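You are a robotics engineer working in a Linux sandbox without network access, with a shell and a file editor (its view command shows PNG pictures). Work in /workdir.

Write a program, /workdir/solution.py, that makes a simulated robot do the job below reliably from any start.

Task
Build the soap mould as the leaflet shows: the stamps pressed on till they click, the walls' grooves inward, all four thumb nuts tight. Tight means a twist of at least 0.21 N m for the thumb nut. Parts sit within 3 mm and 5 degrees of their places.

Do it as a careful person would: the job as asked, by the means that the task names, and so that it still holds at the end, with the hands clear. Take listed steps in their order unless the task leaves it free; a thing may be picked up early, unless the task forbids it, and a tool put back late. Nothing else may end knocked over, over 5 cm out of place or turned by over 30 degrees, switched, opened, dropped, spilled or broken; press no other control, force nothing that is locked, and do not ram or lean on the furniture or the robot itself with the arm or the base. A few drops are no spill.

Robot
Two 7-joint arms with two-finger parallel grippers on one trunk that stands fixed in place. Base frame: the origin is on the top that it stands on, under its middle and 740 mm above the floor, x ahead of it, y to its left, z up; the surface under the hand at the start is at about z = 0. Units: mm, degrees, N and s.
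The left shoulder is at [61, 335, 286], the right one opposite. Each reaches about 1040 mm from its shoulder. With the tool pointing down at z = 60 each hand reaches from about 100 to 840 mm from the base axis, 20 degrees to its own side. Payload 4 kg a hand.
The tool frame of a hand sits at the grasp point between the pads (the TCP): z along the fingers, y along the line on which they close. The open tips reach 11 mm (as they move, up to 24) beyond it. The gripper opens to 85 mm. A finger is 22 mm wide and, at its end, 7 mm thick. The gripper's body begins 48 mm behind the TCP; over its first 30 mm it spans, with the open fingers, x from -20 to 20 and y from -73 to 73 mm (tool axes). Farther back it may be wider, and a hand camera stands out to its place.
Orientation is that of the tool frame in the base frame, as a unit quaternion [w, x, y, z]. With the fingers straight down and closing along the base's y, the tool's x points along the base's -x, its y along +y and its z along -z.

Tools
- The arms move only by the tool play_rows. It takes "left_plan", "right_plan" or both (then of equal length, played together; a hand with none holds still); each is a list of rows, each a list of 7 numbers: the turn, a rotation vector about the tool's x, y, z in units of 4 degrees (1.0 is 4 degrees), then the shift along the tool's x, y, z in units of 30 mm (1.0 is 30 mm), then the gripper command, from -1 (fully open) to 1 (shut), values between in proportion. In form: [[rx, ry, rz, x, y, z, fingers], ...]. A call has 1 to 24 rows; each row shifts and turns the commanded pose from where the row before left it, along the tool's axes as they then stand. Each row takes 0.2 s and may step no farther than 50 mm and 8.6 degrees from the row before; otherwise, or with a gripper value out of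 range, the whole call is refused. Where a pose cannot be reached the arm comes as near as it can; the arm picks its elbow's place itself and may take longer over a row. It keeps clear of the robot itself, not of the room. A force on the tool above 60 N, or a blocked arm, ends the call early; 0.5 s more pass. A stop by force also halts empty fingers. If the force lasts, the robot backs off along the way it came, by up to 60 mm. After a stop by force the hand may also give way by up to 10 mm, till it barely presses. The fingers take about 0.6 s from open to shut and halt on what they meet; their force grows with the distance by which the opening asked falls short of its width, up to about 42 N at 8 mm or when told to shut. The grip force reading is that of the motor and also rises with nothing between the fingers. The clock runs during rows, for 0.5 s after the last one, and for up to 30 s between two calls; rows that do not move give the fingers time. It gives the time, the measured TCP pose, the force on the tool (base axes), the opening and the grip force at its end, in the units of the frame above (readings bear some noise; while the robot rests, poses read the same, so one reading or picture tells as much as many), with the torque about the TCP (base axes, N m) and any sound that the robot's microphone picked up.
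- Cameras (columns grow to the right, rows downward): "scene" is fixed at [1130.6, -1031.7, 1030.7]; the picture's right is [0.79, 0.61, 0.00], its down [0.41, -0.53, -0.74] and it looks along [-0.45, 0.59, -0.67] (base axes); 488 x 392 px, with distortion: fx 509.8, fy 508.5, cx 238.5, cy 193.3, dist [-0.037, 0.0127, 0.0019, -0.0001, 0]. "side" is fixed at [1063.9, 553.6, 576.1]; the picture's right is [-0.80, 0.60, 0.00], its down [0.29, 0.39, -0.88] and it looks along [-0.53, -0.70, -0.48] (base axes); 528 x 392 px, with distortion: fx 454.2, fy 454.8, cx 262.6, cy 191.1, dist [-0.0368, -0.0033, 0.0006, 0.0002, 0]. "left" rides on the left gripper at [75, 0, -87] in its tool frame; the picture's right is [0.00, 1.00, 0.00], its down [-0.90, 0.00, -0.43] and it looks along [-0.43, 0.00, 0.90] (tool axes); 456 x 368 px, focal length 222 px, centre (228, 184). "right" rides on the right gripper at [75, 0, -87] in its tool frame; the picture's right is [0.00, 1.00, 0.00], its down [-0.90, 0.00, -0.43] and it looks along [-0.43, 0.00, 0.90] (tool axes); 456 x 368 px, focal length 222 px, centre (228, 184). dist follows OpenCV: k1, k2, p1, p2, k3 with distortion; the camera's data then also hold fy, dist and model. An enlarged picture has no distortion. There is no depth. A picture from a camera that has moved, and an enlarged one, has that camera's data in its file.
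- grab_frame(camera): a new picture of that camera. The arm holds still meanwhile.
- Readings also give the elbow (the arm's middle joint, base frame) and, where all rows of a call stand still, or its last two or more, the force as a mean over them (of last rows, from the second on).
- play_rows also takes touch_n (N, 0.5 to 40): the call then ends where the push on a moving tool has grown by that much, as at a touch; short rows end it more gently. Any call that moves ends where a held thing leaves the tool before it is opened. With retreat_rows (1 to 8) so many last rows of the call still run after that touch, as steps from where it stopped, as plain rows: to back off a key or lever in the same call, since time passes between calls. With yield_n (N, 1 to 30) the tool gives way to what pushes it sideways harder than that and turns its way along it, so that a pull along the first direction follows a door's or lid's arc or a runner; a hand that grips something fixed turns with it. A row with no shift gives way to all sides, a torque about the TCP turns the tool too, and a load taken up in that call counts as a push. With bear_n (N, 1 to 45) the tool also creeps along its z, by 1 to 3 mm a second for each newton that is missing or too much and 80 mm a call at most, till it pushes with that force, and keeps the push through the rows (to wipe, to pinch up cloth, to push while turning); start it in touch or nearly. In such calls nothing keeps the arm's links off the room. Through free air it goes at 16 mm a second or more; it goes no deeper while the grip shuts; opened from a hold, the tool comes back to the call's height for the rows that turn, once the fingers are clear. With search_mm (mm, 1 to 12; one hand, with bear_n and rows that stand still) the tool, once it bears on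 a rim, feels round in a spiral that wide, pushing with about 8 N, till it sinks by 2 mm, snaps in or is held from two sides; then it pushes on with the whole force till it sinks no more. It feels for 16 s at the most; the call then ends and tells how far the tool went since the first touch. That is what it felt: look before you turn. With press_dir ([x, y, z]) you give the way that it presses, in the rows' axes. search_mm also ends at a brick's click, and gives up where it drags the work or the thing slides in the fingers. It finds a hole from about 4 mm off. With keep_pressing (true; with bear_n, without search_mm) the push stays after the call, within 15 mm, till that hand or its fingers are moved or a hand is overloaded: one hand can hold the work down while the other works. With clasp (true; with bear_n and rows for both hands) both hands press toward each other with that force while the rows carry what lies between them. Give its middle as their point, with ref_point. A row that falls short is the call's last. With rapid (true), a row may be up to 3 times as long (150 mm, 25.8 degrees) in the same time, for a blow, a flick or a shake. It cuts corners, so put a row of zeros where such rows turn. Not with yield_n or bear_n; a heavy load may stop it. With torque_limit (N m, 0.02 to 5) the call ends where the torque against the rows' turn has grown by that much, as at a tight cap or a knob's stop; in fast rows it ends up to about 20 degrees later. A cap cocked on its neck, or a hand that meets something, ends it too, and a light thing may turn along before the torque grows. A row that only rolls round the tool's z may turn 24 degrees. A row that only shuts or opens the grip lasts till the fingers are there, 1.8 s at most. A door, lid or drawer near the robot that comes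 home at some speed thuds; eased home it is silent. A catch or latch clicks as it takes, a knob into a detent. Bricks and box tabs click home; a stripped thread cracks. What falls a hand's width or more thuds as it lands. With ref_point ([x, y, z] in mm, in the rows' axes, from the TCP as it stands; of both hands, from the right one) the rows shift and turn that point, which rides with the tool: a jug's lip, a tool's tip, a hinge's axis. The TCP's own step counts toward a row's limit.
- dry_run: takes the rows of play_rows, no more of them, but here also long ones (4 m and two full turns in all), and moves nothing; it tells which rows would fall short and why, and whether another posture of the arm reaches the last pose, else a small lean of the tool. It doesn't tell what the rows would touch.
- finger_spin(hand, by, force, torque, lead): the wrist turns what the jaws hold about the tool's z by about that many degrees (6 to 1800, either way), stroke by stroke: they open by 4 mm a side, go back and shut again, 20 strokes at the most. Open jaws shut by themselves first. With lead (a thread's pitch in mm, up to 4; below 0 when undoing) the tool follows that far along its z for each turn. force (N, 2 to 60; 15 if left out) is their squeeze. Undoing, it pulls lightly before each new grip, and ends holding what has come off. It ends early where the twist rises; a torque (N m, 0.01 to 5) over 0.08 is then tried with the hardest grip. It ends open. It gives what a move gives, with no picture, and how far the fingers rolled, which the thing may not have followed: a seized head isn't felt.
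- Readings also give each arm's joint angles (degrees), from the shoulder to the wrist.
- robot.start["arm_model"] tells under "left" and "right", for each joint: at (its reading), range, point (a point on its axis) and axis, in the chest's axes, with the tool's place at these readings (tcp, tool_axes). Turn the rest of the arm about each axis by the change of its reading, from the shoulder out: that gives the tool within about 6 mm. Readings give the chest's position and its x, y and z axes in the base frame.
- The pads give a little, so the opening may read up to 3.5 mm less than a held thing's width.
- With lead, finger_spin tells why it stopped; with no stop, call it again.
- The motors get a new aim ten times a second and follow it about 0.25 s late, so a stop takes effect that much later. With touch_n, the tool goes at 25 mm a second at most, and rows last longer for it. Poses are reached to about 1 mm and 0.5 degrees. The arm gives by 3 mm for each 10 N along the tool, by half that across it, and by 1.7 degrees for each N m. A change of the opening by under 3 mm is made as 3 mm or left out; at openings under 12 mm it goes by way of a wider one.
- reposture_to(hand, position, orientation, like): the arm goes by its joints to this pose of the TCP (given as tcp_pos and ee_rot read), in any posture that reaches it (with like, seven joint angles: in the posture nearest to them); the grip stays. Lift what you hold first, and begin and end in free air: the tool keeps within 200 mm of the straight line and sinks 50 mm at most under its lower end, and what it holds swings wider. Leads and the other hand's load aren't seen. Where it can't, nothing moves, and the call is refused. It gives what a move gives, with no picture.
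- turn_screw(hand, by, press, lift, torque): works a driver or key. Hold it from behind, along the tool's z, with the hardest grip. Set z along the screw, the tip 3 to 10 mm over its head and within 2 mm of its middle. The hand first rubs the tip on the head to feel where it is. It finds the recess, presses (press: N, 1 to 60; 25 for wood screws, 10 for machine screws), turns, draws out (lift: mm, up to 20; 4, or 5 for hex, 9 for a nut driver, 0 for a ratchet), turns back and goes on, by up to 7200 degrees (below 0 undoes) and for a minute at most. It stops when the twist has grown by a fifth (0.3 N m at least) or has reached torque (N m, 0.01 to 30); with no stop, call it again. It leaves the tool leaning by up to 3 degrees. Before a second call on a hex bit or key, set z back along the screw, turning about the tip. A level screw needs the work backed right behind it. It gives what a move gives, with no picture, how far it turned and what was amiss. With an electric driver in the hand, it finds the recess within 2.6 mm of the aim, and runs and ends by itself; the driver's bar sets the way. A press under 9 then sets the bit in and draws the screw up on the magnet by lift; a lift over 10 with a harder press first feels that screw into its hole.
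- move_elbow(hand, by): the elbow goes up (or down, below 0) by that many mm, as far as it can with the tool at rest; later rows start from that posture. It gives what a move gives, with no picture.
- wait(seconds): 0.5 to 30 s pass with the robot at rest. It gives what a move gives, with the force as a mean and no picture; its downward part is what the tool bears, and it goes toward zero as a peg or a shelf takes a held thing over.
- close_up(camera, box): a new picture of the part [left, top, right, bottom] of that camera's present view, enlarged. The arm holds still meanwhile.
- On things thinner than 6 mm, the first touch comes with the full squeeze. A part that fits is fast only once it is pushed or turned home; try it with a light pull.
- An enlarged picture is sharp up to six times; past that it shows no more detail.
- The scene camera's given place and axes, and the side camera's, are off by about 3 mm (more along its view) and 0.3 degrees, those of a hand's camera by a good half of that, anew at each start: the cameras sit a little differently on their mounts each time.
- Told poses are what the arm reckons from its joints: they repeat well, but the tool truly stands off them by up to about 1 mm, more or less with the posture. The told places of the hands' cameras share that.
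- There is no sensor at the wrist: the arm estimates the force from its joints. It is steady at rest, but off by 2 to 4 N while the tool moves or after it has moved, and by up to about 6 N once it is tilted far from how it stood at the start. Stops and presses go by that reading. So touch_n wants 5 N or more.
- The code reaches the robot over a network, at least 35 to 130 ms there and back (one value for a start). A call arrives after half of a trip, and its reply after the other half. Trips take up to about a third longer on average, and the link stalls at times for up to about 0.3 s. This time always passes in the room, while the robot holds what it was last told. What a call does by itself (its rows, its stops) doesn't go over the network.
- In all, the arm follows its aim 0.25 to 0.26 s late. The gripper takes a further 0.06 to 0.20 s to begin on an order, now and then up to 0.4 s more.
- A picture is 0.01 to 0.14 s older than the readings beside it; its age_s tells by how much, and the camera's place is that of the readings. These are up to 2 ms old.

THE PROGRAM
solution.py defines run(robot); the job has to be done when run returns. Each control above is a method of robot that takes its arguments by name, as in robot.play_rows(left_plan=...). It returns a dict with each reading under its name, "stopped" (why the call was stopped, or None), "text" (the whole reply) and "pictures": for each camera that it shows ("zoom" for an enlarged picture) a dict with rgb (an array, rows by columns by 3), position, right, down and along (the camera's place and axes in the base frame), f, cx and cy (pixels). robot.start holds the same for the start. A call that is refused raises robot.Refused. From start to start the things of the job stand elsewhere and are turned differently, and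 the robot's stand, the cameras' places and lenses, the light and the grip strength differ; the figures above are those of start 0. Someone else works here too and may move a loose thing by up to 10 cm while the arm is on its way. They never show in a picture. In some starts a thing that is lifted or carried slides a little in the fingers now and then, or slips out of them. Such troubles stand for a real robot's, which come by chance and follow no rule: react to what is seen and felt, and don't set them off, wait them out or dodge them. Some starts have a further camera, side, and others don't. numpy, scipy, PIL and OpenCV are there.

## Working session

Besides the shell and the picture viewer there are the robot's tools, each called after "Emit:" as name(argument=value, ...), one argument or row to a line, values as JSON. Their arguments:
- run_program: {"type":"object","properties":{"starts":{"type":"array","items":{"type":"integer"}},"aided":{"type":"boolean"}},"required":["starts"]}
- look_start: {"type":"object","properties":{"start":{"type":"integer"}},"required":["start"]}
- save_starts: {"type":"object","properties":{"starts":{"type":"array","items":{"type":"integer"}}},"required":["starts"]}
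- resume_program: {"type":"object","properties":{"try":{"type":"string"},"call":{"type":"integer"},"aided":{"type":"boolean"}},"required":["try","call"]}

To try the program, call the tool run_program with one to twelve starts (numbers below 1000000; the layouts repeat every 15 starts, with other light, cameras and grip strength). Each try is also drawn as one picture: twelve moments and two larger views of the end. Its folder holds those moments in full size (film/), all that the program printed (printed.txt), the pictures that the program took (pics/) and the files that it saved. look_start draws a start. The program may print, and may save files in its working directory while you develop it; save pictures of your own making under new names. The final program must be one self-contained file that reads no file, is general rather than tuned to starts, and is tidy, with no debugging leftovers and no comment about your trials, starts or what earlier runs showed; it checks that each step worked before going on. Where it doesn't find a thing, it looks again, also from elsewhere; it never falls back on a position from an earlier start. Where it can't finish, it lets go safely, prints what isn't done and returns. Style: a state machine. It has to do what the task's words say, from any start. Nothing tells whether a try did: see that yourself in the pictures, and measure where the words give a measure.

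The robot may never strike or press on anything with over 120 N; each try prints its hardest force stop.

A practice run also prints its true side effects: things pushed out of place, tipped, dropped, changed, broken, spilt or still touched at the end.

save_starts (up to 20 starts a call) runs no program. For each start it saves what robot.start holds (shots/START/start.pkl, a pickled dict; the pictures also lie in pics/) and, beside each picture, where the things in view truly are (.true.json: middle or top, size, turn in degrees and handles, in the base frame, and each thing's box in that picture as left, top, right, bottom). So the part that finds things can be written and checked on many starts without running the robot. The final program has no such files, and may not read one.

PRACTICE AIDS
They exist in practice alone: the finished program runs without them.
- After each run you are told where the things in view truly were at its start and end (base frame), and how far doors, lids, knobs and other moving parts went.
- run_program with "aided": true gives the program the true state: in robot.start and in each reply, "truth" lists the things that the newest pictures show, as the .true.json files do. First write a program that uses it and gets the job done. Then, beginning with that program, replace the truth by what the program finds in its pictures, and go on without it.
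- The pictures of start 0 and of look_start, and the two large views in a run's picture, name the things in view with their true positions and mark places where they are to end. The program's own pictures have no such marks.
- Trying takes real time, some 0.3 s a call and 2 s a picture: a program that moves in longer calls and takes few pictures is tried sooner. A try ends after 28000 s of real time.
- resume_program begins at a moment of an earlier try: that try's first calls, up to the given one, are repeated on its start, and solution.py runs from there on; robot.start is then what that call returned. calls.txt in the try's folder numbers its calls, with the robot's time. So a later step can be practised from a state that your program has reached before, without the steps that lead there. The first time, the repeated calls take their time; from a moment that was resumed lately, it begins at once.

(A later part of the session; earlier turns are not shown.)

```bash
cd /workdir; cat src/40_shapes.py src/45_kinds.py
```

```text
# ---------------------------------------------------------------- shapes

class Shape:
    """Boxes (low, high) and upright drums (x, y, radius, foot, top), with the edges to look for."""

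    def __init__(self, boxes=(), drums=(), lines=(), rings=(), spacing=3.0):
        self.boxes = np.array(boxes, float).reshape(-1, 2, 3)
        self.drums = np.array(drums, float).reshape(-1, 5)
        self.spacing = spacing
        points, tangents = [np.zeros((0, 3))], [np.zeros((0, 3))]
        for a, b in np.array(lines, float).reshape(-1, 2, 3):
            count = max(2, round(np.linalg.norm(b - a) / spacing))
            points.append(a + (b - a) * ((np.arange(count) + 0.5) / count)[:, None])
            tangents.append(np.tile(unit(b - a), (count, 1)))
        for x, y, z, radius in rings:
            angles = np.linspace(0, 2 * np.pi, max(14, round(2 * np.pi * radius / spacing)), endpoint=False)
            outward = np.stack([np.cos(angles), np.sin(angles), 0 * angles], 1)
            points.append([x, y, z] + radius * outward)
            tangents.append(np.cross(Z, outward))
        self.points, self.tangents = np.concatenate(points), np.concatenate(tangents)
        corners = [*self.boxes.reshape(-1, 3)]
        for x, y, radius, foot, top in self.drums:
            corners += [(x - radius, y - radius, foot), (x + radius, y + radius, top)]
        self.low, self.high = np.min(corners, 0), np.max(corners, 0)

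    def edges(self, eye):
        """Points on the edges that an eye (in the shape's frame) sees, and their directions."""
        points, tangents = [self.points], [self.tangents]
        for x, y, radius, foot, top in self.drums:
            toward = eye[:2] - (x, y)
            if np.linalg.norm(toward) < 0.2 * abs(eye[2] - top) + radius:
                continue
            count = max(2, round((top - foot) / self.spacing))
            heights = foot + (top - foot) * (np.arange(count) + 0.5) / count
            for side in (-1, 1):
                angle = math.atan2(toward[1], toward[0]) + side * math.acos(radius / np.linalg.norm(toward))
                points.append([x + radius * math.cos(angle), y + radius * math.sin(angle), 0] + heights[:, None] * Z)
                tangents.append(np.tile(Z, (count, 1)))
        points, tangents = np.concatenate(points), np.concatenate(tangents)
        seen = ~self.hides(points, eye, -0.15)
        return points[seen], tangents[seen]

    def hides(self, points, eye, grow=0.0):
        """Whether the shape, grown a little, lies between each point and the eye."""
        way = eye - points
        way = np.where(np.abs(way) < 1e-6, 1e-6, way)[:, None]
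        start = points[:, None]
        hidden = np.zeros(len(points), bool)
        if len(self.boxes):
            a, b = (self.boxes[:, 0] - grow - start) / way, (self.boxes[:, 1] + grow - start) / way
            enter, leave = np.minimum(a, b).max(-1), np.maximum(a, b).min(-1)
            hidden |= ((leave > np.maximum(enter, 0)) & (enter < 1)).any(1)
        if len(self.drums):
            offset = start[..., :2] - self.drums[:, :2]
            speed = (way[..., :2] ** 2).sum(-1)
            nearest = -(offset * way[..., :2]).sum(-1) / speed
            half = nearest ** 2 - ((offset ** 2).sum(-1) - (self.drums[:, 2] + grow) ** 2) / speed
            root = np.sqrt(np.maximum(half, 0))
            a = (self.drums[:, 3] - grow - start[..., 2]) / way[..., 2]
            b = (self.drums[:, 4] + grow - start[..., 2]) / way[..., 2]
            enter, leave = np.maximum(nearest - root, np.minimum(a, b)), np.minimum(nearest + root, np.maximum(a, b))
            hidden |= ((half > 0) & (leave > np.maximum(enter, 0)) & (enter < 1)).any(1)
        return hidden

    def distance(self, points):
        """Distance of each point from the shape, below 0 inside."""
        points = points[..., None, :]
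        gaps = [np.maximum(self.boxes[:, 0] - points, points - self.boxes[:, 1])]
        radial = np.linalg.norm(points[..., :2] - self.drums[:, :2], axis=-1) - self.drums[:, 2]
        axial = np.maximum(self.drums[:, 3] - points[..., 2], points[..., 2] - self.drums[:, 4])
        gaps.append(np.stack([radial, axial, np.full_like(axial, -1e3)], -1))
        gaps = np.concatenate(gaps, -2)
        return (np.linalg.norm(np.maximum(gaps, 0), axis=-1) + np.minimum(gaps.max(-1), 0)).min(-1)

    @functools.cache
    def skin(self, spacing):
        """Points spread over the faces of all boxes and drums."""
        points = []
        for low, high in self.boxes:
            ticks = [np.linspace(a, b, max(2, math.ceil((b - a) / spacing) + 1)) for a, b in zip(low, high)]
            grid = np.stack(np.meshgrid(*ticks), -1).reshape(-1, 3)
            points.append(grid[((grid == low) | (grid == high)).any(1)])
        for x, y, radius, foot, top in self.drums:
            levels = np.linspace(foot, top, max(2, math.ceil((top - foot) / spacing) + 1))
            circles = [(radius, z) for z in levels]
            circles += [(r, z) for r in np.arange(radius - spacing, 0, -spacing) for z in (foot, top)]
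            for r, z in circles:
                angles = np.linspace(0, 2 * np.pi, max(6, round(2 * np.pi * r / spacing)), endpoint=False)
                points.append(np.stack([x + r * np.cos(angles), y + r * np.sin(angles), z + 0 * angles], 1))
        return np.concatenate(points)


def racked(shape):
    """The shape without the edges that the rails of its rack hide."""
    kept = (np.abs(shape.points[:, 0]) > 53) | (shape.points[:, 2] > shape.low[2] + 12)
    shape.points, shape.tangents = shape.points[kept], shape.tangents[kept]
    return shape


def box_lines(low, high):
    corners = list(itertools.product(*zip(low, high)))
    return [(a, b) for a, b in itertools.combinations(corners, 2) if sum(p != q for p, q in zip(a, b)) == 1]


def wall_shape(half_length, half_thickness, depth, grooves, holes=()):
    """A wall with grooves (middle, width) down its +y face; they flare at the top."""
    back, face, floor, top = -half_thickness, half_thickness, half_thickness - depth, 22.5
    body = ((-half_length, back, -top), (half_length, floor, top))
    boxes = [body]
    lines = [line for line in box_lines(*body) if line[0][1] == back]
    cuts = [-half_length] + [m + s * w / 2 for m, w in grooves for s in (-1, 1)] + [half_length]
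    for left, right in zip(cuts[::2], cuts[1::2]):
        boxes.append(((left, floor - 1, -top), (right, face, top - 0.1)))
        flared = [x if abs(x) == half_length else x + s * GROOVE_FLARE for x, s in ((left, 1), (right, -1))]
        for z, ends in ((-top, (left, right)), (top, flared)):
            lines.append(((ends[0], face, z), (ends[1], face, z)))
            lines += [((x, floor + 0.6, z), (x, face - 0.6, z)) for x in ends]
        lines += [((x, face, -top), (x, face, top - GROOVE_FLARE)) for x in (left, right)]
    for middle, width in grooves:
        lines += [((middle - width / 2, floor, z), (middle + width / 2, floor, z)) for z in (-top, top)]
    rings = [(x, (back + floor) / 2, z, 3.6) for x in holes for z in (-top, top)]
    return Shape(boxes, lines=lines, rings=rings)


def flares_of(wall):
    """The edges that the flares of its grooves make on a wall's top."""
    lines = [((x, low[1] + 1.7, wall.high[2]), (x, high[1] - 0.7, wall.high[2])) for low, high in wall.boxes[1:]
             for x in (low[0] + GROOVE_FLARE, high[0] - GROOVE_FLARE) if abs(x) < wall.high[0] - 5]
    return Shape(wall.boxes, lines=lines, spacing=0.5)


def divider_shape(half_length, notches, side):
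    """A divider with notches in its upper (side 1) or lower (side -1) half."""
    cuts = [-half_length] + [m + s * SLOT / 2 for m in notches for s in (-1, 1)] + [half_length]
    spine = ((-half_length, -2, min(0, -21 * side)), (half_length, 2, max(0, -21 * side)))
    boxes, lines = [spine], [line for line in box_lines(*spine) if line[0][2] or line[1][2]]
    for left, right in zip(cuts[::2], cuts[1::2]):
        tooth = ((left, -2, min(-side, 21 * side)), (right, 2, max(-side, 21 * side)))
        boxes.append(tooth)
        lines += [line for line in box_lines(*tooth) if max(abs(line[0][2]), abs(line[1][2])) > 1]
    return Shape(boxes, lines=lines)


def tip_reach(opening):
    """How far the finger tips reach beyond the TCP."""
    return -29.4 + 0.935 * math.sqrt(57.15 ** 2 - (opening / 2 - 5.1) ** 2)


def finger_boxes(opening):
    half, tip = opening / 2, tip_reach(opening)
    for x, inner, outer, back, front in ((11, half, half + 7, tip - 37.5, tip),
                                         (8, half + 6, half + 13.5, tip - 42, tip - 6.5),
                                         (8, half + 6, half + 20, tip - 42, tip - 22),
                                         (15, half - 1, half + 35, tip - 60, tip - 39),
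                                         (19, min(half, 8), 64 + opening / 8, -97, tip - 58)):
        yield (-x, inner, back), (x, outer, front)
        yield (-x, -outer, back), (x, -inner, front)


@functools.cache
def jaws_shape(opening):
    """What of the hand stands in its own camera's view."""
    return Shape([((-20, -45, -100), (20, 45, -52)), *finger_boxes(opening)])


@functools.cache
def gripper_shape(opening):
    """The whole hand with its camera, up to the wrist."""
    boxes = [((-20, -45, -100), (20, 45, -48)), ((35, -14, -125), (99, 14, -82)),
             ((35, -47, -177), (82, 47, -130)), ((-56, -25, -123), (-31, 25, -82))]
    return Shape([*boxes, *finger_boxes(opening)], [(0, 0, 38, -160, -98), (0, 0, 46, -330, -160)])


def pad_shape(opening):
    """The edges of the finger pads that the hand's own camera sees."""
    half, tip = opening / 2 + 0.13, tip_reach(opening) - 0.1
    lines = []
    for side in (-1, 1):
        lines += [((11, side * (half + y), tip - 35), (11, side * (half + y), tip - 7)) for y in (0, 1.57, 6.64)]
        lines += [((-5, side * half, tip), (5, side * half, tip)),
                  ((-11, side * half, tip - 25), (-11, side * half, tip - 8)),
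                  ((11, side * (half + 2), tip - 37.5), (11, side * (half + 6), tip - 37.5))]
    return Shape([((-1, -1, -50), (1, 1, -49))], lines=lines, spacing=1.5)


GROOVE_FLARE, SLOT = 1.5, 5.3
MAT_TOP, BASE_TOP, PEG_TOP, ROD_TOP = 14.0, 32.0, 37.3, 105.0
WALL_TOP, BAR_TOP = BASE_TOP + 45, BASE_TOP + 57
MAT_LOW, MAT_HIGH = (-112.5, -389.5, 0.0), (216.0, 390.0, MAT_TOP)
PEGS = [(x, y) for x in (-39.0, 39.0) for y in (-56.0, 0.0, 56.0)]
RODS = [(x, y) for x in (-89.0, 89.0) for y in (-108.0, 108.0)]
PLATE = ((-104.8, -129.9, MAT_TOP), (104.8, 129.9, BASE_TOP - 1))
BAR_BOX = ((-102, -18, -6), (102, 18, 6))

BASE = Shape([PLATE], [(x, y, 3, BASE_TOP, ROD_TOP - 1) for x, y in RODS],
             [line for line in box_lines(*PLATE) if min(line[0][2], line[1][2]) > MAT_TOP],
             [(x, y, PEG_TOP, 2.75) for x, y in PEGS] + [(x, y, ROD_TOP, 2) for x, y in RODS], spacing=5)
MAT = Shape([(MAT_LOW, MAT_HIGH)], lines=[line for line in box_lines(MAT_LOW, MAT_HIGH) if line[0][2]], spacing=10)
LONG_WALL = wall_shape(122, 10.5, 5, [(-88, 13.4), (-28, SLOT), (28, SLOT), (88, 13.4)], (-108, 108))
SHORT_WALL = racked(wall_shape(79.5, 6, 4, [(0, SLOT)]))
LONG_DIVIDER = racked(divider_shape(85, (-28, 28), 1))
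CROSS_DIVIDER = racked(divider_shape(79.5, (0,), -1))
BAR = Shape([BAR_BOX], lines=box_lines(*BAR_BOX), rings=[(x, 0, z, 3.8) for x in (-89, 89) for z in (-6, 6)])
STAMP = Shape(drums=[(0, 0, 15, -6, 5.2)], rings=[(0, 0, -6, 15), (0, 0, 5.2, 15), (0, 0, -6, 6)], spacing=2)
STAMP_HOLE = Shape([((-10, -10, -6), (10, 10, 5))], rings=[(0, 0, -6, 6), (0, 0, -4.5, 3.7)], spacing=1)
NUT = Shape(drums=[(0, 0, 14, -4.5, 4.5), (0, 0, 8, -9.5, -4)], spacing=1.5,
            rings=[(0, 0, 4.5, 14), (0, 0, -4.5, 14), (0, 0, 4.5, 3.3), (0, 0, -9.5, 8), (0, 0, -9.5, 4.65)])

# ---------------------------------------------------------------- the kit, as the leaflet shows it

HALF_TURNS = (np.eye(4), spun(Y * 180), spun(Z * 180), spun(X * 180))
ANY_TURN = tuple(spun(Z * yaw) for yaw in range(0, 360, 15))
YELLOW = ((0.08, 0.75), (0.5, 3.0), 0.07)


@dataclasses.dataclass(frozen=True, eq=False)
class Kind:
    """A sort of part.

    seats: where such parts belong, in the kit frame. entry: how far above its seat a part first meets
    the rest. halt: how far above its seat it stops before it is pressed or screwed home.
    twins: the turns that leave it the same. cue: the small marks that tell which way is up, where
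    the outline doesn't. colour: as Picture.tint takes it.
    """

    name: str
    shape: Shape
    colour: tuple
    seats: list
    entry: float
    twins: tuple = HALF_TURNS[:1]
    halt: float = 0.0
    cue: Shape = None

    @property
    def is_round(self):
        return not len(self.shape.boxes)


def seat(x, y, z, yaw=0.0):
    return pose((x, y, z), turn(Z * yaw))


def stamp_kind(name, colour, pegs):
    seats = [seat(x, y, BASE_TOP + 6) for x, y in pegs]
    return Kind(f"{name} stamp", STAMP, colour, seats, 5.5, ANY_TURN, 1.5, STAMP_HOLE)


STAMPS = [stamp_kind("honey", YELLOW, [(-39, -56), (39, 56)]),
          stamp_kind("mint", ((-0.9, 0.4), (-0.4, 0.9), 0.08), [(-39, 0), (39, 0)]),
          stamp_kind("lavender", ((0.2, -0.8), (0.55, -0.35), 0.08), [(-39, 56), (39, -56)])]
SLABS = [Kind("long wall", LONG_WALL, ((0.3, 0.22), (0.42, 0.36), 0.04),
              [seat(86.5, 0, BASE_TOP + 22.5, 90), seat(-86.5, 0, BASE_TOP + 22.5, -90)], ROD_TOP - BASE_TOP,
              cue=flares_of(LONG_WALL)),
         Kind("short wall", SHORT_WALL, ((0.2, 0.37), (0.36, 0.55), 0.04),
              [seat(0, 88, BASE_TOP + 22.5, 180), seat(0, -88, BASE_TOP + 22.5)], 45.0, cue=flares_of(SHORT_WALL)),
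         Kind("long divider", LONG_DIVIDER, ((-0.06, -0.05), (0.12, 0.2), 0.04),
              [seat(0, 0, BASE_TOP + 21, 90)], 45.0, HALF_TURNS[::2]),
         Kind("cross divider", CROSS_DIVIDER, ((-0.65, -0.04), (-0.3, 0.07), 0.05),
              [seat(0, 28, BASE_TOP + 21), seat(0, -28, BASE_TOP + 21)], 45.0, HALF_TURNS[::2]),
         Kind("clamp bar", BAR, ((-0.27, 0.15), (-0.12, 0.32), 0.04),
              [seat(0, 108, WALL_TOP + 6), seat(0, -108, WALL_TOP + 6)], ROD_TOP - WALL_TOP, HALF_TURNS)]
NUTS = Kind("thumb nut", NUT, YELLOW, [seat(x, y, BAR_TOP + 9.5) for x, y in RODS], ROD_TOP - BAR_TOP, ANY_TURN, 6.0)
STEPS = [STAMPS, *([kind] for kind in SLABS), [NUTS]]
```

```bash
cd /workdir; cat src/50_fitting.py src/52_scene.py
```

```text
# ---------------------------------------------------------------- fitting shapes to pictures

def seen_edges(shape, place, picture, others):
    """Edge points of a placed shape that the picture shows, in the shape's frame."""
    points, tangents = shape.edges(apply(inverse(place), picture.eye))
    seen = ~picture.misses(apply(place, points), others)
    return points[seen], tangents[seen]


def edge_geometry(points, tangents, place, picture):
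    """Pixels, edge normals, pixels per mm, and how a step of the shape or the camera moves each edge."""
    relative = inverse(picture.camera) @ place
    local = apply(relative, points)
    ray = local / local[:, 2:]
    plane = np.cross(ray, tangents @ relative[:3, :3].T)
    plane /= np.maximum(np.linalg.norm(plane[:, :2], axis=1, keepdims=True), 1e-9)
    scale = picture.focal / local[:, 2]
    pull = plane * scale[:, None]
    push = pull @ relative[:3, :3]
    jacobian = np.concatenate([push, np.radians(np.cross(points, push)), -pull, -np.radians(np.cross(local, pull))], 1)
    return picture.centre + picture.focal * ray[:, :2], plane[:, :2], scale, jacobian


def nearest_edges(picture, pixels, normals, reach):
    """For each pixel the offset along its normal to the likeliest edge within reach, and its merit."""
    steps = np.arange(-math.ceil(reach.max()) - 1, math.ceil(reach.max()) + 2)
    sideways = normals[:, ::-1] * (1, -1)
    spots = pixels[:, None] + steps[:, None] * normals[:, None]
    across, along = np.mean([picture.edge_strength(spots + s * sideways[:, None], normals[:, None])
                             for s in (-1.0, 1.0)], 0)
    before, middle, after = across[:, :-2], across[:, 1:-1], across[:, 2:]
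    strength = np.maximum(middle - along[:, 1:-1] - 0.004, 0)
    merit = strength / (strength + CLEAR_EDGE) * (middle >= before) * (middle > after)
    best = (merit * np.exp(-1.5 * (steps[1:-1] / reach[:, None]) ** 2)).argmax(1)
    pick = np.arange(len(best)), best
    between = 0.5 * (before - after)[pick] / np.minimum((before - 2 * middle + after)[pick], -1e-9)
    return steps[1:-1][best] + np.clip(between, -0.5, 0.5), merit[pick]


def match_edges(picture, points, tangents, place, span):
    """One row for each edge point: its jacobian (12), its offset, its weight and the reach searched."""
    pixels, normals, scale, jacobian = edge_geometry(points, tangents, place, picture)
    limit = np.clip(span * scale, 1.5, 40)
    offsets, merit = nearest_edges(picture, pixels, normals, limit)
    return np.column_stack([jacobian, offsets, merit / (1 + (0.3 * scale) ** 2), limit])


def robust_step(jacobian, rows, doubt, drift):
    """The step that best closes the offsets of matched edges, with little heed to stray matches."""
    offsets, merit, limit = rows[:, -3:].T
    prior, step = 1 / np.asarray(doubt, float) ** 2, np.zeros(len(doubt))
    for width in (0.8, 0.5, 0.35):
        weight = merit / (1 + ((offsets - jacobian @ step) / (width * limit)) ** 2) ** 2
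        step = np.linalg.solve(jacobian.T * weight @ jacobian + np.diag(prior),
                               jacobian.T @ (weight * offsets) - prior * drift)
    return step


def fit_edges(shape, start, pictures, others=(), reach=3.0, doubt=(5, 5, 5, 5, 5, 5), rounds=7):
    """Moves a shape till its edges lie on those in the pictures.

    doubt tells how far the start may be off, along and about the shape's axes.
    """
    place = start
    for count, span in enumerate(np.geomspace(reach, min(reach, 0.5), rounds)):
        if count in (0, rounds // 2):
            views = [(picture, *seen_edges(shape, place, picture, others)) for picture in pictures]
            views = [view for view in views if len(view[1])]
        if not views:
            break
        rows = np.concatenate([match_edges(*view, place, span) for view in views])
        place = nudged(place, robust_step(rows[:, :6], rows, doubt, step_between(start, place)))
    return place


def edge_marks(shape, place, picture, others=(), slack=0.4):
    """How well (0 to 1) the picture bears out each edge point of a placed shape, and the edges' normals."""
    points, tangents = seen_edges(shape, place, picture, others)
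    if not len(points):
        return np.zeros(0), np.zeros((0, 2))
    pixels, normals, scale, _ = edge_geometry(points, tangents, place, picture)
    limit = np.maximum(slack * scale, 1.0)
    offsets, merit = nearest_edges(picture, pixels, normals, limit)
    return np.minimum(1.8 * merit, 1) * np.exp(-0.5 * (offsets / limit) ** 2), normals


def edge_support(shape, place, pictures, others=(), slack=0.4):
    """The share (0 to 1) of a placed shape's edges that the pictures bear out, and their number."""
    marks = np.concatenate([np.zeros(0)] + [edge_marks(shape, place, picture, others, slack)[0] for picture in pictures])
    return marks.sum() / (len(marks) + 5), len(marks)


def calibrate(lens, kit, base_pictures, finger_pictures):
    """Finds how a hand camera truly sits, from its own finger pads and the base. Gives the base's pose."""
    lens.mount = mean_pose([inverse(picture.reading) @ picture.told for picture in base_pictures + finger_pictures])
    pads, pad_slack, base = pad_shape(finger_pictures[0].opening), np.eye(4), kit
    doubt = (2, 2, 2, 0.2, 0.2, 0.2) + (0.1, 0.1, 0.1, 0.1, 0.1, 0.1) + (5, 5, 1, 0.1, 0.1, 2)
    lens.fix = find_pads(lens, pads, finger_pictures)
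    for span in (4, 3, 2, 1.4, 1, 0.7, 0.5, 0.5):
        views = [(p, *pads.edges(lens.mount[:3, 3]), p.tool @ pad_slack, min(span, 0.7)) for p in finger_pictures]
        views += [(p, *seen_edges(BASE, base, p, ()), base, span) for p in base_pictures]
        rows = [match_edges(*view) if len(view[1]) else np.zeros((0, 15)) for view in views]
        on_pad = np.concatenate([np.full((len(r), 1), i < len(finger_pictures)) for i, r in enumerate(rows)])
        rows = np.concatenate(rows)
        jacobian = np.column_stack([rows[:, 6:12], rows[:, :6] * on_pad, rows[:, :6] * ~on_pad])
        rows[:, 13] *= np.where(on_pad[:, 0], 1.0, 0.1)
        drift = np.r_[step_between(np.eye(4), lens.fix), step_between(np.eye(4), pad_slack), step_between(kit, base)]
        step = robust_step(jacobian, rows, doubt, drift)
        lens.fix, pad_slack, base = nudged(lens.fix, step[:6]), nudged(pad_slack, step[6:12]), nudged(base, step[12:])
    return base


def find_pads(lens, pads, pictures):
    """The shift of the camera under which the pads' edges fall best on those in the pictures."""
    lens.fix = np.eye(4)
    shifts = np.stack(np.meshgrid(*[np.arange(-6, 6.1, 0.4)] * 2, np.arange(-6, 6.1, 1.0)), -1).reshape(-1, 3)
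    score = -0.05 * (shifts ** 2).sum(1)
    for picture in pictures:
        _, normals, _, _ = edge_geometry(pads.points, pads.tangents, picture.tool, picture)
        points = apply(picture.tool, pads.points) - (shifts @ picture.camera[:3, :3].T)[:, None]
        across, _ = picture.edge_strength(picture.project(points)[0], normals)
        score += (across / (across + CLEAR_EDGE)).sum(1)
    return pose(shifts[score.argmax()])

# ---------------------------------------------------------------- the scene

TABLE = Shape([((-900, -900, -60), (900, 900, 0))])
LEAFLET_ZONE = Shape([((-150, -320, -20), (6, 320, 320))])
LEAFLET_FOOT = pose((-165, 0, 0), turn(Y * -27.4))


def corners(shape, place):
    return apply(place, list(itertools.product(*zip(shape.low, shape.high))))


def gap(points, obstacles, least=30.0):
    """The least distance between the points and any of the placed shapes, if it is under least."""
    points = points.reshape(-1, 3)
    low, high = points.min(0), points.max(0)
    for shape, place in obstacles:
        bounds = corners(shape, place)
        if (bounds.min(0) - high > least).any() or (low - bounds.max(0) > least).any():
            continue
        local = apply(inverse(place), points[points[:, 2] < bounds[:, 2].max() + least])
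        near = local[(np.maximum(shape.low - local, local - shape.high) < least).all(1)]
        if len(near):
            least = min(least, shape.distance(near).min())
    return least


def shape_gap(shape, place, obstacles):
    """How far a placed shape is from the obstacles, below 0 if it reaches into one."""
    return gap(apply(place, shape.skin(8.0 if len(shape.boxes) else 3.0)), obstacles)


@dataclasses.dataclass(eq=False)
class Part:
    """A part of the kit. place is in the base frame; seat is set once it is in the mould."""

    kind: Kind
    place: np.ndarray
    seat: np.ndarray = None
    home: bool = False
    inspected: bool = False


class Scene:
    """What is known of the table: the frames of the mat and of the mould's base, and the parts."""

    def __init__(self, arms):
        self.posts = Shape(drums=[(0, 0, 50, 0, 900), *((*arm.shoulder[:2], 60, 0, 330) for arm in arms)])
        self.mat = self.kit = None
        self.parts = []

    def move_kit(self, kit):
        for part in self.parts:
            if part.seat is not None:
                part.place = kit @ inverse(self.kit) @ part.place
        self.kit = kit

    def seated(self, kind=None):
        return [part for part in self.parts if part.seat is not None and kind in (None, part.kind)]

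    def free_seats(self, kind):
        return [seat for seat in kind.seats if not any(part.seat is seat for part in self.seated(kind))]

    def fitted(self, kind, seat):
        """A seat in the base frame, moved along with the seated parts that take this one's ends and middle."""
        spots = apply(seat, np.outer((-1, 0, 1), X * kind.shape.high[0]))
        moves, weights = np.zeros((3, 3)), np.array([1.0, 0.0, 1.0])
        for (index, spot), part in itertools.product(enumerate(spots), self.seated()):
            local = apply(inverse(part.seat), spot)
            if (np.abs(local) < part.kind.shape.high).all():
                moves[index] = (apply(inverse(self.kit) @ part.place, local) - spot) * (1, 1, 0)
                weights[index] = 1 + index % 2
        rotation = turn(swing(spots[2] - spots[0], (spots + moves)[2] - (spots + moves)[0]))
        return self.kit @ pose(seat[:3, 3] + weights @ moves / weights.sum(), rotation @ seat[:3, :3])

    def things(self, *left_out):
        """The shapes of what is on the table with their poses, but for the parts left out."""
        if self.kit is None:
            return [(TABLE, np.eye(4))]
        parts = [(part.kind.shape, part.place) for part in self.parts if part not in left_out]
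        return [(TABLE, self.mat), (MAT, self.mat), (BASE, self.kit), *parts]

    def obstacles(self, *left_out):
        zones = [] if self.mat is None else [(LEAFLET_ZONE, self.mat @ LEAFLET_FOOT)]
        return [*self.things(*left_out), *zones, (self.posts, np.eye(4))]
```

```bash
cd /workdir; cat src/55_finding.py src/60_grasps.py
```

```text
# ---------------------------------------------------------------- finding things in pictures

SEARCH_LOW, SEARCH_HIGH = np.array([-330.0, -640.0]), np.array([300.0, 600.0])


def within_search(point, mat):
    spot = apply(inverse(mat), point)[:2]
    return (SEARCH_LOW < spot).all() and (spot < SEARCH_HIGH).all() and gap(point, [(LEAFLET_ZONE, mat @ LEAFLET_FOOT)]) > 0


def picture_lines(picture, shortest):
    """Both ends, in pixels, of each clear straight edge in a picture; the longest come first."""
    detector = cv2.createLineSegmentDetector(quant=1.0)
    images = (cv2.cvtColor(picture.rgb, cv2.COLOR_RGB2GRAY), np.clip(128 + 150 * picture.chroma[..., 0], 0, 255))
    found = [detector.detect(image.astype(np.uint8))[0] for image in images]
    lines = np.concatenate([np.zeros((0, 2, 2))] + [f.reshape(-1, 2, 2) for f in found if f is not None])
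    lengths = np.linalg.norm(lines[:, 1] - lines[:, 0], axis=1)
    kept = []
    for line in lines[np.argsort(-lengths)[:(lengths > shortest).sum()]]:
        normal = unit(line[1] - line[0])[::-1] * (1, -1)
        clear = np.median(picture.edge_strength(np.linspace(*line, 9), normal)[0]) > 0.5 * CLEAR_EDGE
        if clear and not any(lies_along(line, other, 1.5) for other in kept):
            kept.append(line)
    return np.array(kept).reshape(-1, 2, 2)


def lies_along(line, other, tolerance):
    """Whether a line lies on another one, in a picture or in space."""
    length, along = np.linalg.norm(other[1] - other[0]), unit(other[1] - other[0])
    shares = (line - other[0]) @ along
    return 0 < shares.mean() < length and np.linalg.norm(line - other[0] - shares[:, None] * along, axis=1).max() < tolerance


def at_height(picture, rays, heights):
    return picture.eye + rays * ((heights - picture.eye[2]) / np.minimum(rays[..., 2], -0.05))[..., None]


def box_marks(half, places, pictures):
    """For many poses of a box, how well (0 to 1) the pictures show its long edges and its short ones."""
    signs = np.array([np.insert(pair, axis, 0) for axis in range(3) for pair in itertools.product((-1, 1), repeat=2)])
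    reach = (signs == 0) * half
    ends = [apply_each(places, signs * half + s * reach) for s in (-1, 1)]
    marks, counts = np.zeros((2, len(places), 12))
    for picture in pictures:
        eye = np.einsum("nji,nj->ni", places[:, :3, :3], picture.eye - places[:, :3, 3])
        facing = (eye[:, None] * signs > half + 20).any(-1)
        for edges, count in ((slice(0, 4), 14), (slice(4, 12), 3)):
            mark, seen = picture.line_marks(ends[0][:, edges], ends[1][:, edges], count)
            marks[:, edges] += mark * facing[:, edges]
            counts[:, edges] += seen * facing[:, edges]
    return marks[:, :4].sum(1) / (counts[:, :4].sum(1) + 8), marks[:, 4:].sum(1) / (counts[:, 4:].sum(1) + 4)


def find_base(pictures):
    """The kit frame, either way round, from the edges of the base. None if it isn't seen."""
    half = np.array([*PLATE[1][:2], 0.0])
    places = []
    for picture in pictures:
        for a, b in at_height(picture, picture.rays(picture_lines(picture, 35)), PLATE[1][2]):
            if not 60 < np.linalg.norm(b - a) < 290:
                continue
            for axis, side in itertools.product((0, 1), (-1, 1)):
                frame = pose((a + b) / 2, turn(Z * (heading(b - a) - 90 * axis)))
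                room = max(half[axis] - np.linalg.norm(b - a) / 2, 0) + 6
                places += [frame @ pose(np.roll([slide, side * half[1 - axis]], axis).tolist() + [0])
                           for slide in np.arange(-room, room, 2.5)]
    if not places:
        return None
    places = np.array(places)
    outlines = apply_each(places, np.array([(-1, -1, 0), (1, -1, 0), (1, 1, 0), (-1, 1, 0)]) * half)
    marks, counts = np.sum([p.line_marks(outlines, np.roll(outlines, 1, 1), 12) for p in pictures], 0)
    tried, best = [], (0.45, None)
    for place in places[np.argsort(-np.sqrt(marks / (counts + 3)).sum(1))[:400]]:
        if len(tried) < 12 and all(np.linalg.norm(place[:3, 3] - other) > 6 for other in tried):
            tried.append(place[:3, 3])
            kit = fit_edges(BASE, shifted(place, -Z * PLATE[1][2]), pictures, reach=6, doubt=(8, 8, 1, 0.1, 0.1, 4))
            support, count = edge_support(BASE, kit, pictures, slack=2.5)
            best = max(best, (support * count / (count + 40), kit), key=lambda entry: entry[0])
    return best[1]


def measure_grey(lens, mat, pictures):
    """Takes the camera's colour cast from the grey mat."""
    spots = np.stack(np.meshgrid(np.arange(-105, 210, 8.0), np.arange(-385, 385, 8.0), MAT_TOP), -1).reshape(-1, 3)
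    pixels = [picture.project(apply(mat, spots))[0] for picture in pictures]
    chroma = np.concatenate([lookup(p.chroma, where[p.holds(where)]) for p, where in zip(pictures, pixels)])
    for width in (0.25, 0.15, 0.08):
        near = np.linalg.norm(chroma - lens.grey, axis=1) < width
        if near.sum() > 50:
            lens.grey = np.median(chroma[near], 0)


def lift_line(picture, line, others):
    """The two likeliest places in space of a line in a picture, as the other pictures tell, with scores."""
    rays = picture.rays(line)
    rough = at_height(picture, rays, np.full(2, 35.0))
    slopes = np.array([0, 0.02, -0.02, 0.04, -0.04, 0.06, -0.06, 0.09, -0.09, 0.13, -0.13, 0.18, -0.18, 0.25, -0.25])
    heights, slopes = (grid.ravel() for grid in np.meshgrid(np.arange(-2, 125, 2.0), slopes))
    rises = slopes * np.linalg.norm(rough[1] - rough[0]) / 2
    starts, ends = at_height(picture, rays[0], heights - rises), at_height(picture, rays[1], heights + rises)
    marks, counts = sum((np.array(other.line_marks(starts, ends, 6)) for other in others
                         if other.holds(other.project(rough)[0], -20).any()), np.zeros((2, len(rises))))
    score = marks / (counts + 5) - 0.25 * np.abs(slopes)
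    first = score.argmax()
    second = (score * (np.abs(heights - heights[first]) > 8)).argmax()
    return [(score[index], np.array([starts[index], ends[index]])) for index in (first, second)]


def slab_lines(kinds, pictures, mat, known):
    """For each kind, edges in space that have its colour beside them and that no known shape explains."""
    lines = {kind: [] for kind in kinds}
    for picture in pictures:
        others = [p for p in pictures if 40 < np.linalg.norm(p.eye - picture.eye) < 420]
        for line in picture_lines(picture, 30):
            beside = np.linspace(*line, 9) + np.array([-2.5, 2.5])[:, None, None] * unit(line[1] - line[0])[::-1] * (1, -1)
            fitting = [kind for kind in kinds if picture.tint(kind.colour, beside).mean(1).max() > 0.4]
            if fitting and within_search(at_height(picture, picture.rays(line.mean(0)), 35.0), mat):
                options = lift_line(picture, line, others)
                if options[0][1][:, 2].max() > 4 and not any(
                        shape.distance(apply(inverse(place), options[0][1])).max() < 3 for shape, place in known):
                    for kind, (score, ends) in itertools.product(fitting, options):
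                        lines[kind].append((score * min(np.linalg.norm(ends[1] - ends[0]), 160) ** 0.5, ends))
    for kind in kinds:
        ranked, lines[kind] = sorted(lines[kind], key=lambda entry: -entry[0]), []
        for _, ends in ranked:
            if len(lines[kind]) < 50 and not any(lies_along(ends, other, 2.5) for other in lines[kind]):
                lines[kind].append(ends)
    return lines


def colour_share(kind, place, pictures, others=()):
    """How much of the surface of a placed part has the colour of its kind in the pictures."""
    skin = kind.shape.skin(6.0 if kind.is_round else 9.0) * (0.97, 0.8, 0.9)
    marks = [np.zeros(1)]
    for picture in pictures:
        seen = apply(place, skin[~picture.misses(apply(place, skin), others)])
        marks.append(picture.tint(kind.colour, picture.project(seen)[0]))
    return np.concatenate(marks).mean()


def slab_guess(kind, a, b, pictures):
    """The likeliest pose of a slab that has the line from a to b as one of its long edges, with a score."""
    half = kind.shape.high
    room = half[0] - np.linalg.norm(b - a) / 2 + 8
    if room < 0:
        return 0.0, None
    along = unit(b - a)
    across = unit(np.cross(Z, along))
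    frame = pose((a + b) / 2, np.column_stack([along, across, np.cross(along, across)]))
    places = np.array([frame @ spun(X * roll) @ pose((0, side * half[1], -half[2]))
                       for roll in range(0, 360, 10) for side in (-1, 1)])
    middles = places[:, :3, 3]
    foot = middles[:, 2] - np.abs(places[:, 2, 1:3]) @ half[1:]
    tints = sum(p.tint(kind.colour, p.project(middles[:, None] + np.linspace(a - b, b - a, 5) * 0.4)[0]).mean(1) for p in pictures)
    seen = sum(p.holds(p.project(middles)[0]) for p in pictures)
    score = (box_marks(np.array([half[0] - room + 8, *half[1:]]), places, pictures)[0]
             * (foot > -4) * np.minimum(2 * tints / (seen + 0.1), 1) * (1 - 0.3 * np.abs(places[:, 2, 1] * places[:, 2, 2])))
    if score.max() < 0.12:
        return 0.0, None
    places = np.array([place @ pose(X * slide) for place in places[np.argsort(-score)[:3]]
                       for slide in np.arange(-room, room + 1, 1.5)])
    long_edges, short_edges = box_marks(half, places, pictures)
    score = long_edges + 0.7 * short_edges
    return score.max(), places[score.argmax()]


def fit_slab(kind, guess, pictures, others, reach=3.0):
    """Fits a slab to the pictures in each way round that it could lie. Gives its edge support and pose."""
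    doubt = (5, 3, 3, 6, 2, 2)
    place = guess
    for span in (reach, 1.5):
        options = [place @ flip for flip in HALF_TURNS]
        place = max(options, key=lambda option: edge_support(kind.shape, option, pictures, others, span / 2)[0])
        place = fit_edges(kind.shape, place, pictures, others, span, doubt, rounds=5)
    return max(((edge_support(kind.shape, place @ flip, pictures, others)[0], place @ flip) for flip in HALF_TURNS),
               key=lambda entry: entry[0])


def right_way_up(kind, place, pictures, others):
    """The pose, turned over if the pictures show the part's cue on its other side."""
    def evidence(option):
        return sum((edge_marks(kind.cue, option, picture, others, 0.5)[0] - 0.4).sum() for picture in pictures)

    if kind.cue is None:
        return place
    return max(place, place @ pose(Z * (kind.shape.low + kind.shape.high)) @ HALF_TURNS[1], key=evidence)


def views_of(point, pictures, margin=-40):
    return [picture for picture in pictures if picture.holds(picture.project(point)[0], margin)]


def find_slabs(wanted, pictures, mat, known):
    """Poses for the slabs wanted (a count for each kind), as a list of kind and pose."""
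    guesses = []
    for kind, lines in slab_lines([kind for kind in SLABS if wanted[kind]], pictures, mat, known).items():
        guesses += [(*slab_guess(kind, a, b, views_of((a + b) / 2, pictures)), kind) for a, b in lines]
    guesses = sorted((guess for guess in guesses if guess[0] > 0.3), key=lambda guess: -guess[0])
    fits, tried = [], []
    for _, guess, kind in guesses:
        alike = [place for other, place in tried if other is kind]
        if len(alike) >= 6 + 6 * wanted[kind] or any(np.linalg.norm(guess[:3, 3] - place[:3, 3]) < 4 for place in alike):
            continue
        views = views_of(guess[:3, 3], pictures)
        _, place = fit_slab(kind, guess, views, ())
        tried.append((kind, guess))
        support, count = edge_support(kind.shape, place, views, known, 0.8)
        fits.append((support * count / (count + 60) + 0.5 * min(colour_share(kind, place, views, known), 0.8), kind, place))
    found = []
    for score, kind, place in sorted(fits, key=lambda fit: -fit[0]):
        placed = [(other.shape, where) for other, where in found]
        if (score > 0.8 and sum(other is kind for other, _ in found) < wanted[kind]
                and shape_gap(kind.shape, place, [*known, *placed]) > -2.5
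                and all(np.linalg.norm(place[:3, 3] - where[:3, 3]) > 8 for _, where in placed)):
            found.append((kind, place))
    return found


def colour_spots(colour, pictures, mat, known):
    """Places just above a known shape where the pictures agree on a patch as large as a stamp, best first."""
    cells = np.stack(np.meshgrid(*(np.arange(a, b, 3.0) for a, b in zip(SEARCH_LOW, SEARCH_HIGH)), indexing="ij"), -1)
    heights = np.arange(4.0, 112.0, 4.0)
    votes, views = np.zeros((2, len(heights), *cells.shape[:2]), np.float32)
    for picture in pictures:
        pixels = np.stack(np.meshgrid(*map(np.arange, picture.size)), -1)
        tint = picture.tint(colour, pixels).astype(np.float32)
        radius = 15 * picture.focal / picture.eye[2]
        patch = cv2.GaussianBlur(tint, (0, 0), 0.5 * radius) - 0.6 * cv2.GaussianBlur(tint, (0, 0), 1.5 * radius)
        layers = np.dstack([patch, np.ones_like(patch)])
        view = np.array([[picture.focal, 0, picture.centre[0]], [0, picture.focal, picture.centre[1]], [0, 0, 1]])
        view = view @ (inverse(picture.camera) @ mat)[:3]
        for level, height in enumerate(heights):
            grid = np.array([[0, 3, SEARCH_LOW[0]], [3, 0, SEARCH_LOW[1]], [0, 0, height], [0, 0, 1]])
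            vote, seen = cv2.split(cv2.warpPerspective(layers, view @ grid, cells.shape[1::-1],
                                                       flags=cv2.INTER_LINEAR | cv2.WARP_INVERSE_MAP))
            votes[level] += vote
            views[level] += seen
    score = votes / (views + 1.5) * (views > 1.5)
    level, row, column = np.nonzero(score > 0.05)
    spots = apply(mat, np.column_stack([cells[row, column], heights[level]]))[np.argsort(-score[level, row, column])]
    gaps = np.min([shape.distance(apply(inverse(place), spots)) for shape, place in known], 0)
    spots, peaks = spots[(gaps > 5) & (gaps < 19)], []
    while len(spots):
        peaks.append(spots[0])
        spots = spots[np.linalg.norm(spots - spots[0], axis=1) > 20]
    return peaks


def spread_directions(count):
    z = 1 - 2 * np.arange(count) / (count - 1)
    angles = np.arange(count) * np.pi * (3 - math.sqrt(5))
    return np.column_stack([np.sqrt(1 - z ** 2) * np.cos(angles), np.sqrt(1 - z ** 2) * np.sin(angles), z])


def round_guesses(kind, middle, pictures, others):
    """The likeliest few poses of a round part near a point, by its edges and the colour within them."""
    shifts = np.stack(np.meshgrid(*[np.arange(-3, 3.1, 1.5)] * 2, np.arange(-6, 6.1, 2.0)), -1).reshape(-1, 3)
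    pictures = [picture for picture in pictures if not picture.misses(middle[None], others)[0]]
    moves = [(picture.project(middle + shifts)[0] - picture.project(middle)[0])[:, None] for picture in pictures]
    guesses = []
    for axis in spread_directions(140):
        place = pose(middle, turn(swing(Z, axis)))
        marks, count = np.zeros(len(shifts)), 10
        for picture, move in zip(pictures, moves):
            points, tangents = (half[::2] for half in kind.shape.edges(apply(inverse(place), picture.eye)))
            pixels, ahead, within = picture.project(apply(place, [points, points + 0.1 * tangents, 0.9 * points]))[0]
            marks += (picture.marks(pixels + move, ahead - pixels) + 0.5 * picture.tint(kind.colour, within + move)).sum(1)
            count += len(pixels)
        guesses.append((marks.max() / count, shifted(place, shifts[marks.argmax()])))
    kept = []
    for _, place in sorted(guesses, key=lambda guess: -guess[0]):
        if len(kept) < 3 and all(abs(place[:3, 2] @ other[:3, 2]) < 0.9 for other in kept):
            kept.append(place)
    return kept


def fit_round(kinds, middle, pictures, others, guesses=()):
    """The best fit of a stamp or nut near a point: a score for its edges and for resting on something, kind and pose."""
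    coarse = [picture.coarse(middle, 1.0) for picture in pictures]
    fits = []
    for kind in kinds:
        for guess in [*guesses, *round_guesses(kind, middle, coarse, others)]:
            guess = fit_edges(kind.shape, guess, coarse, others, 2.5, (4, 4, 4, 15, 15, 0.1), rounds=4)
            for flip in HALF_TURNS[:2]:
                place = fit_edges(kind.shape, guess @ flip, pictures, others, 1.5, (3, 3, 3, 8, 8, 0.1), rounds=4)
                afloat = np.clip(abs(shape_gap(kind.shape, place, others)) - 1.5, 0, 6)
                fits.append((edge_support(kind.shape, place, pictures, others)[0] - 0.04 * afloat, kind, place))
    score, kind, place = max(fits, key=lambda fit: fit[0])
    axis = place[:3, 2]
    return score, kind, pose(place[:3, 3], turn(Z * heading(axis)) @ turn(Y * angle_between(Z, axis)))


def look_alikes(kind):
    return [other for other in (*STAMPS, NUTS) if other.colour == kind.colour]


def find_rounds(wanted, pictures, mat, known):
    """Poses for the stamps and nuts wanted (a count for each kind), as a list of kind and pose."""
    found = []
    for first in STAMPS:
        kinds = [kind for kind in look_alikes(first) if wanted[kind]]
        missing = sum(wanted[kind] for kind in kinds)
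        for middle in colour_spots(first.colour, pictures, mat, known)[:missing + 8] if missing else ():
            others = [*known, *((kind.shape, place) for kind, place in found)]
            if missing and gap(middle, others) > 4 and within_search(middle, mat):
                score, kind, place = fit_round(kinds, middle, views_of(middle, pictures, 5), others)
                if score > 0.5:
                    found.append((kind, place))
                    missing -= 1
    return found


def even_weights(ways):
    """Weights under which the few edges that run across a picture count as much as those that run down it."""
    across = np.abs(ways[:, 0]) > np.abs(ways[:, 1])
    return (across / (across.sum() + 2) + ~across / ((~across).sum() + 2)) / 2


def slipped_places(kind, expected, picture):
    """The likeliest few poses of a held part, had it slid along the pads or turned between them."""
    shifts = np.stack(np.meshgrid(np.arange(-9, 9.1, 0.6), 0, np.arange(-9, 12.1, 0.6)), -1).reshape(-1, 3)
    shifts = shifts @ picture.tool[:3, :3].T
    pivot = picture.tool @ pose(Z * (tip_reach(picture.opening) - 8))
    coarse, guesses = picture.coarse(pivot[:3, 3], 1.5), []
    for pitch in np.arange(-36, 37, 1.5):
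        place = pivot @ spun(Y * pitch) @ inverse(pivot) @ expected
        points, tangents = seen_edges(kind.shape, place, picture, ())
        ways = np.subtract(*coarse.project(apply(place, [points + 0.1 * tangents, points]))[0])
        scores = coarse.marks(coarse.project(apply(place, points) + shifts[:, None])[0], ways) @ even_weights(ways)
        guesses.append((scores.max(), shifted(place, shifts[scores.argmax()])))
    return [place for _, place in sorted(guesses, key=lambda guess: -guess[0])[:5]]


def fit_held(kind, grasp, picture):
    """How a part sits between the pads: its edge support, and the tool's pose in the part's frame.

    The pads leave it free only to slide along them and to turn about the line on which they close.
    """
    picture.jaw_margin = -2.5
    expected, closing = picture.tool @ inverse(grasp.tool), np.abs(grasp.tool[:3, 1]).round()
    fits = []
    for guess in [expected, *slipped_places(kind, expected, picture)]:
        place = fit_edges(kind.shape, guess, [picture], (), 1.5, np.r_[2 - 2 * closing, 3 * closing] + 0.01)
        marks, normals = edge_marks(kind.shape, place, picture, (), 0.5)
        fits.append((marks @ even_weights(normals) - 0.05 * (guess is not expected), inverse(place) @ picture.tool))
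    return max(fits, key=lambda fit: fit[0])

# ---------------------------------------------------------------- grasps

PAD_HALF_WIDTH = 11.0
STEEPEST_SEATING = 50.0


@dataclasses.dataclass(frozen=True, eq=False)
class Grasp:
    """The tool's pose in a part's frame, the part's width there, and a cost for how poor a hold it is."""

    tool: np.ndarray
    width: float
    cost: float = 0.0

    @property
    def can_seat(self):
        """Whether the hand comes from far enough above the part to put it into the mould."""
        return angle_between(self.tool[:3, 2], -Z) < STEEPEST_SEATING

    def taken_at(self, tool):
        """This grasp as it comes out if the fingers shut a little off it: the pads centre and square the part."""
        return Grasp(nudged(self.tool, step_between(self.tool, tool) * (1, 0, 1, 0, 1, 0)), self.width)


def rim_grasp(shape, tilt, depth):
    """A pinch across a disc in which the pads reach just so far past its middle plane."""
    width, rotation = 2 * shape.high[0], turn(Y * tilt) @ DOWN
    corner = np.array([np.interp(tilt, [0, 15, 30, 45, 60, 90], [PAD_HALF_WIDTH, 6, 2.5, 0, -2.5, -6]), 0, -depth])
    return pose(corner - rotation @ (-PAD_HALF_WIDTH, 0, tip_reach(width)), rotation), width


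def rim_grasps(shape):
    for tilt, (depth, cost), flip in itertools.product(range(0, 91, 15), ((7, 0), (4.3, 3), (2.8, 12)), HALF_TURNS[:2]):
        tool, width = rim_grasp(shape, tilt, depth)
        yield flip @ tool, width, cost + 0.3 * min(tilt, 45)


def slab_grasps(shape):
    for roll in (0, 90, 180, 270):
        across, height = shape.high[1:] if roll % 180 == 0 else shape.high[:0:-1]
        deepest = min(2 * height - 1.7, 19)
        depths = [deepest, *(depth for depth in (13, 7, 4, 3) if depth < deepest - 3)]
        for depth, offset, tilt in itertools.product(depths, range(-60, 61, 20), (0, -15, 15, -30, 30)):
            rotation = turn(Y * tilt) @ DOWN
            tip = np.array([offset, 0, height - depth + PAD_HALF_WIDTH * abs(rotation[2, 0])])
            if depth > abs(tilt) / 4:
                yield (spun(X * roll) @ pose(tip - rotation[:, 2] * tip_reach(2 * across), rotation), 2 * across,
                       40 * (1 - depth / deepest) + 0.3 * abs(offset) + 0.8 * abs(tilt))


@functools.cache
def grasps_of(kind):
    options = rim_grasps(kind.shape) if kind.is_round else slab_grasps(kind.shape)
    ends_in_view = pose(X * (0 if kind.is_round else -4))
    return [Grasp(tool @ roll @ ends_in_view, width, cost) for tool, width, cost in options for roll in HALF_TURNS[::2]]


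@functools.cache
def gripper_points(opening):
    """Points on the fingers, and fewer on the rest of the hand."""
    shape = gripper_shape(opening)
    fine, rough = shape.skin(4.0), shape.skin(12.0)
    fine = fine[(fine[:, 2] > -40) & (shape.distance(fine) > -0.5)]
    return fine, rough[(rough[:, 2] <= -40) & (shape.distance(rough) > -0.5)]


def gripper_gap(tools, opening, obstacles):
    """How near the gripper comes to the obstacles in any of the poses."""
    fingers, rest = gripper_points(round(2 * opening) / 2)
    room = gap(apply_each(tools, fingers), obstacles)
    return room if room < 0 else min(room, gap(apply_each(tools, rest), obstacles) - 4)


def crowding(room, least=0.8):
    """A cost for having little room, endless under the least."""
    return math.inf if room < least else 2.0 * max(5 - room, 0)
```

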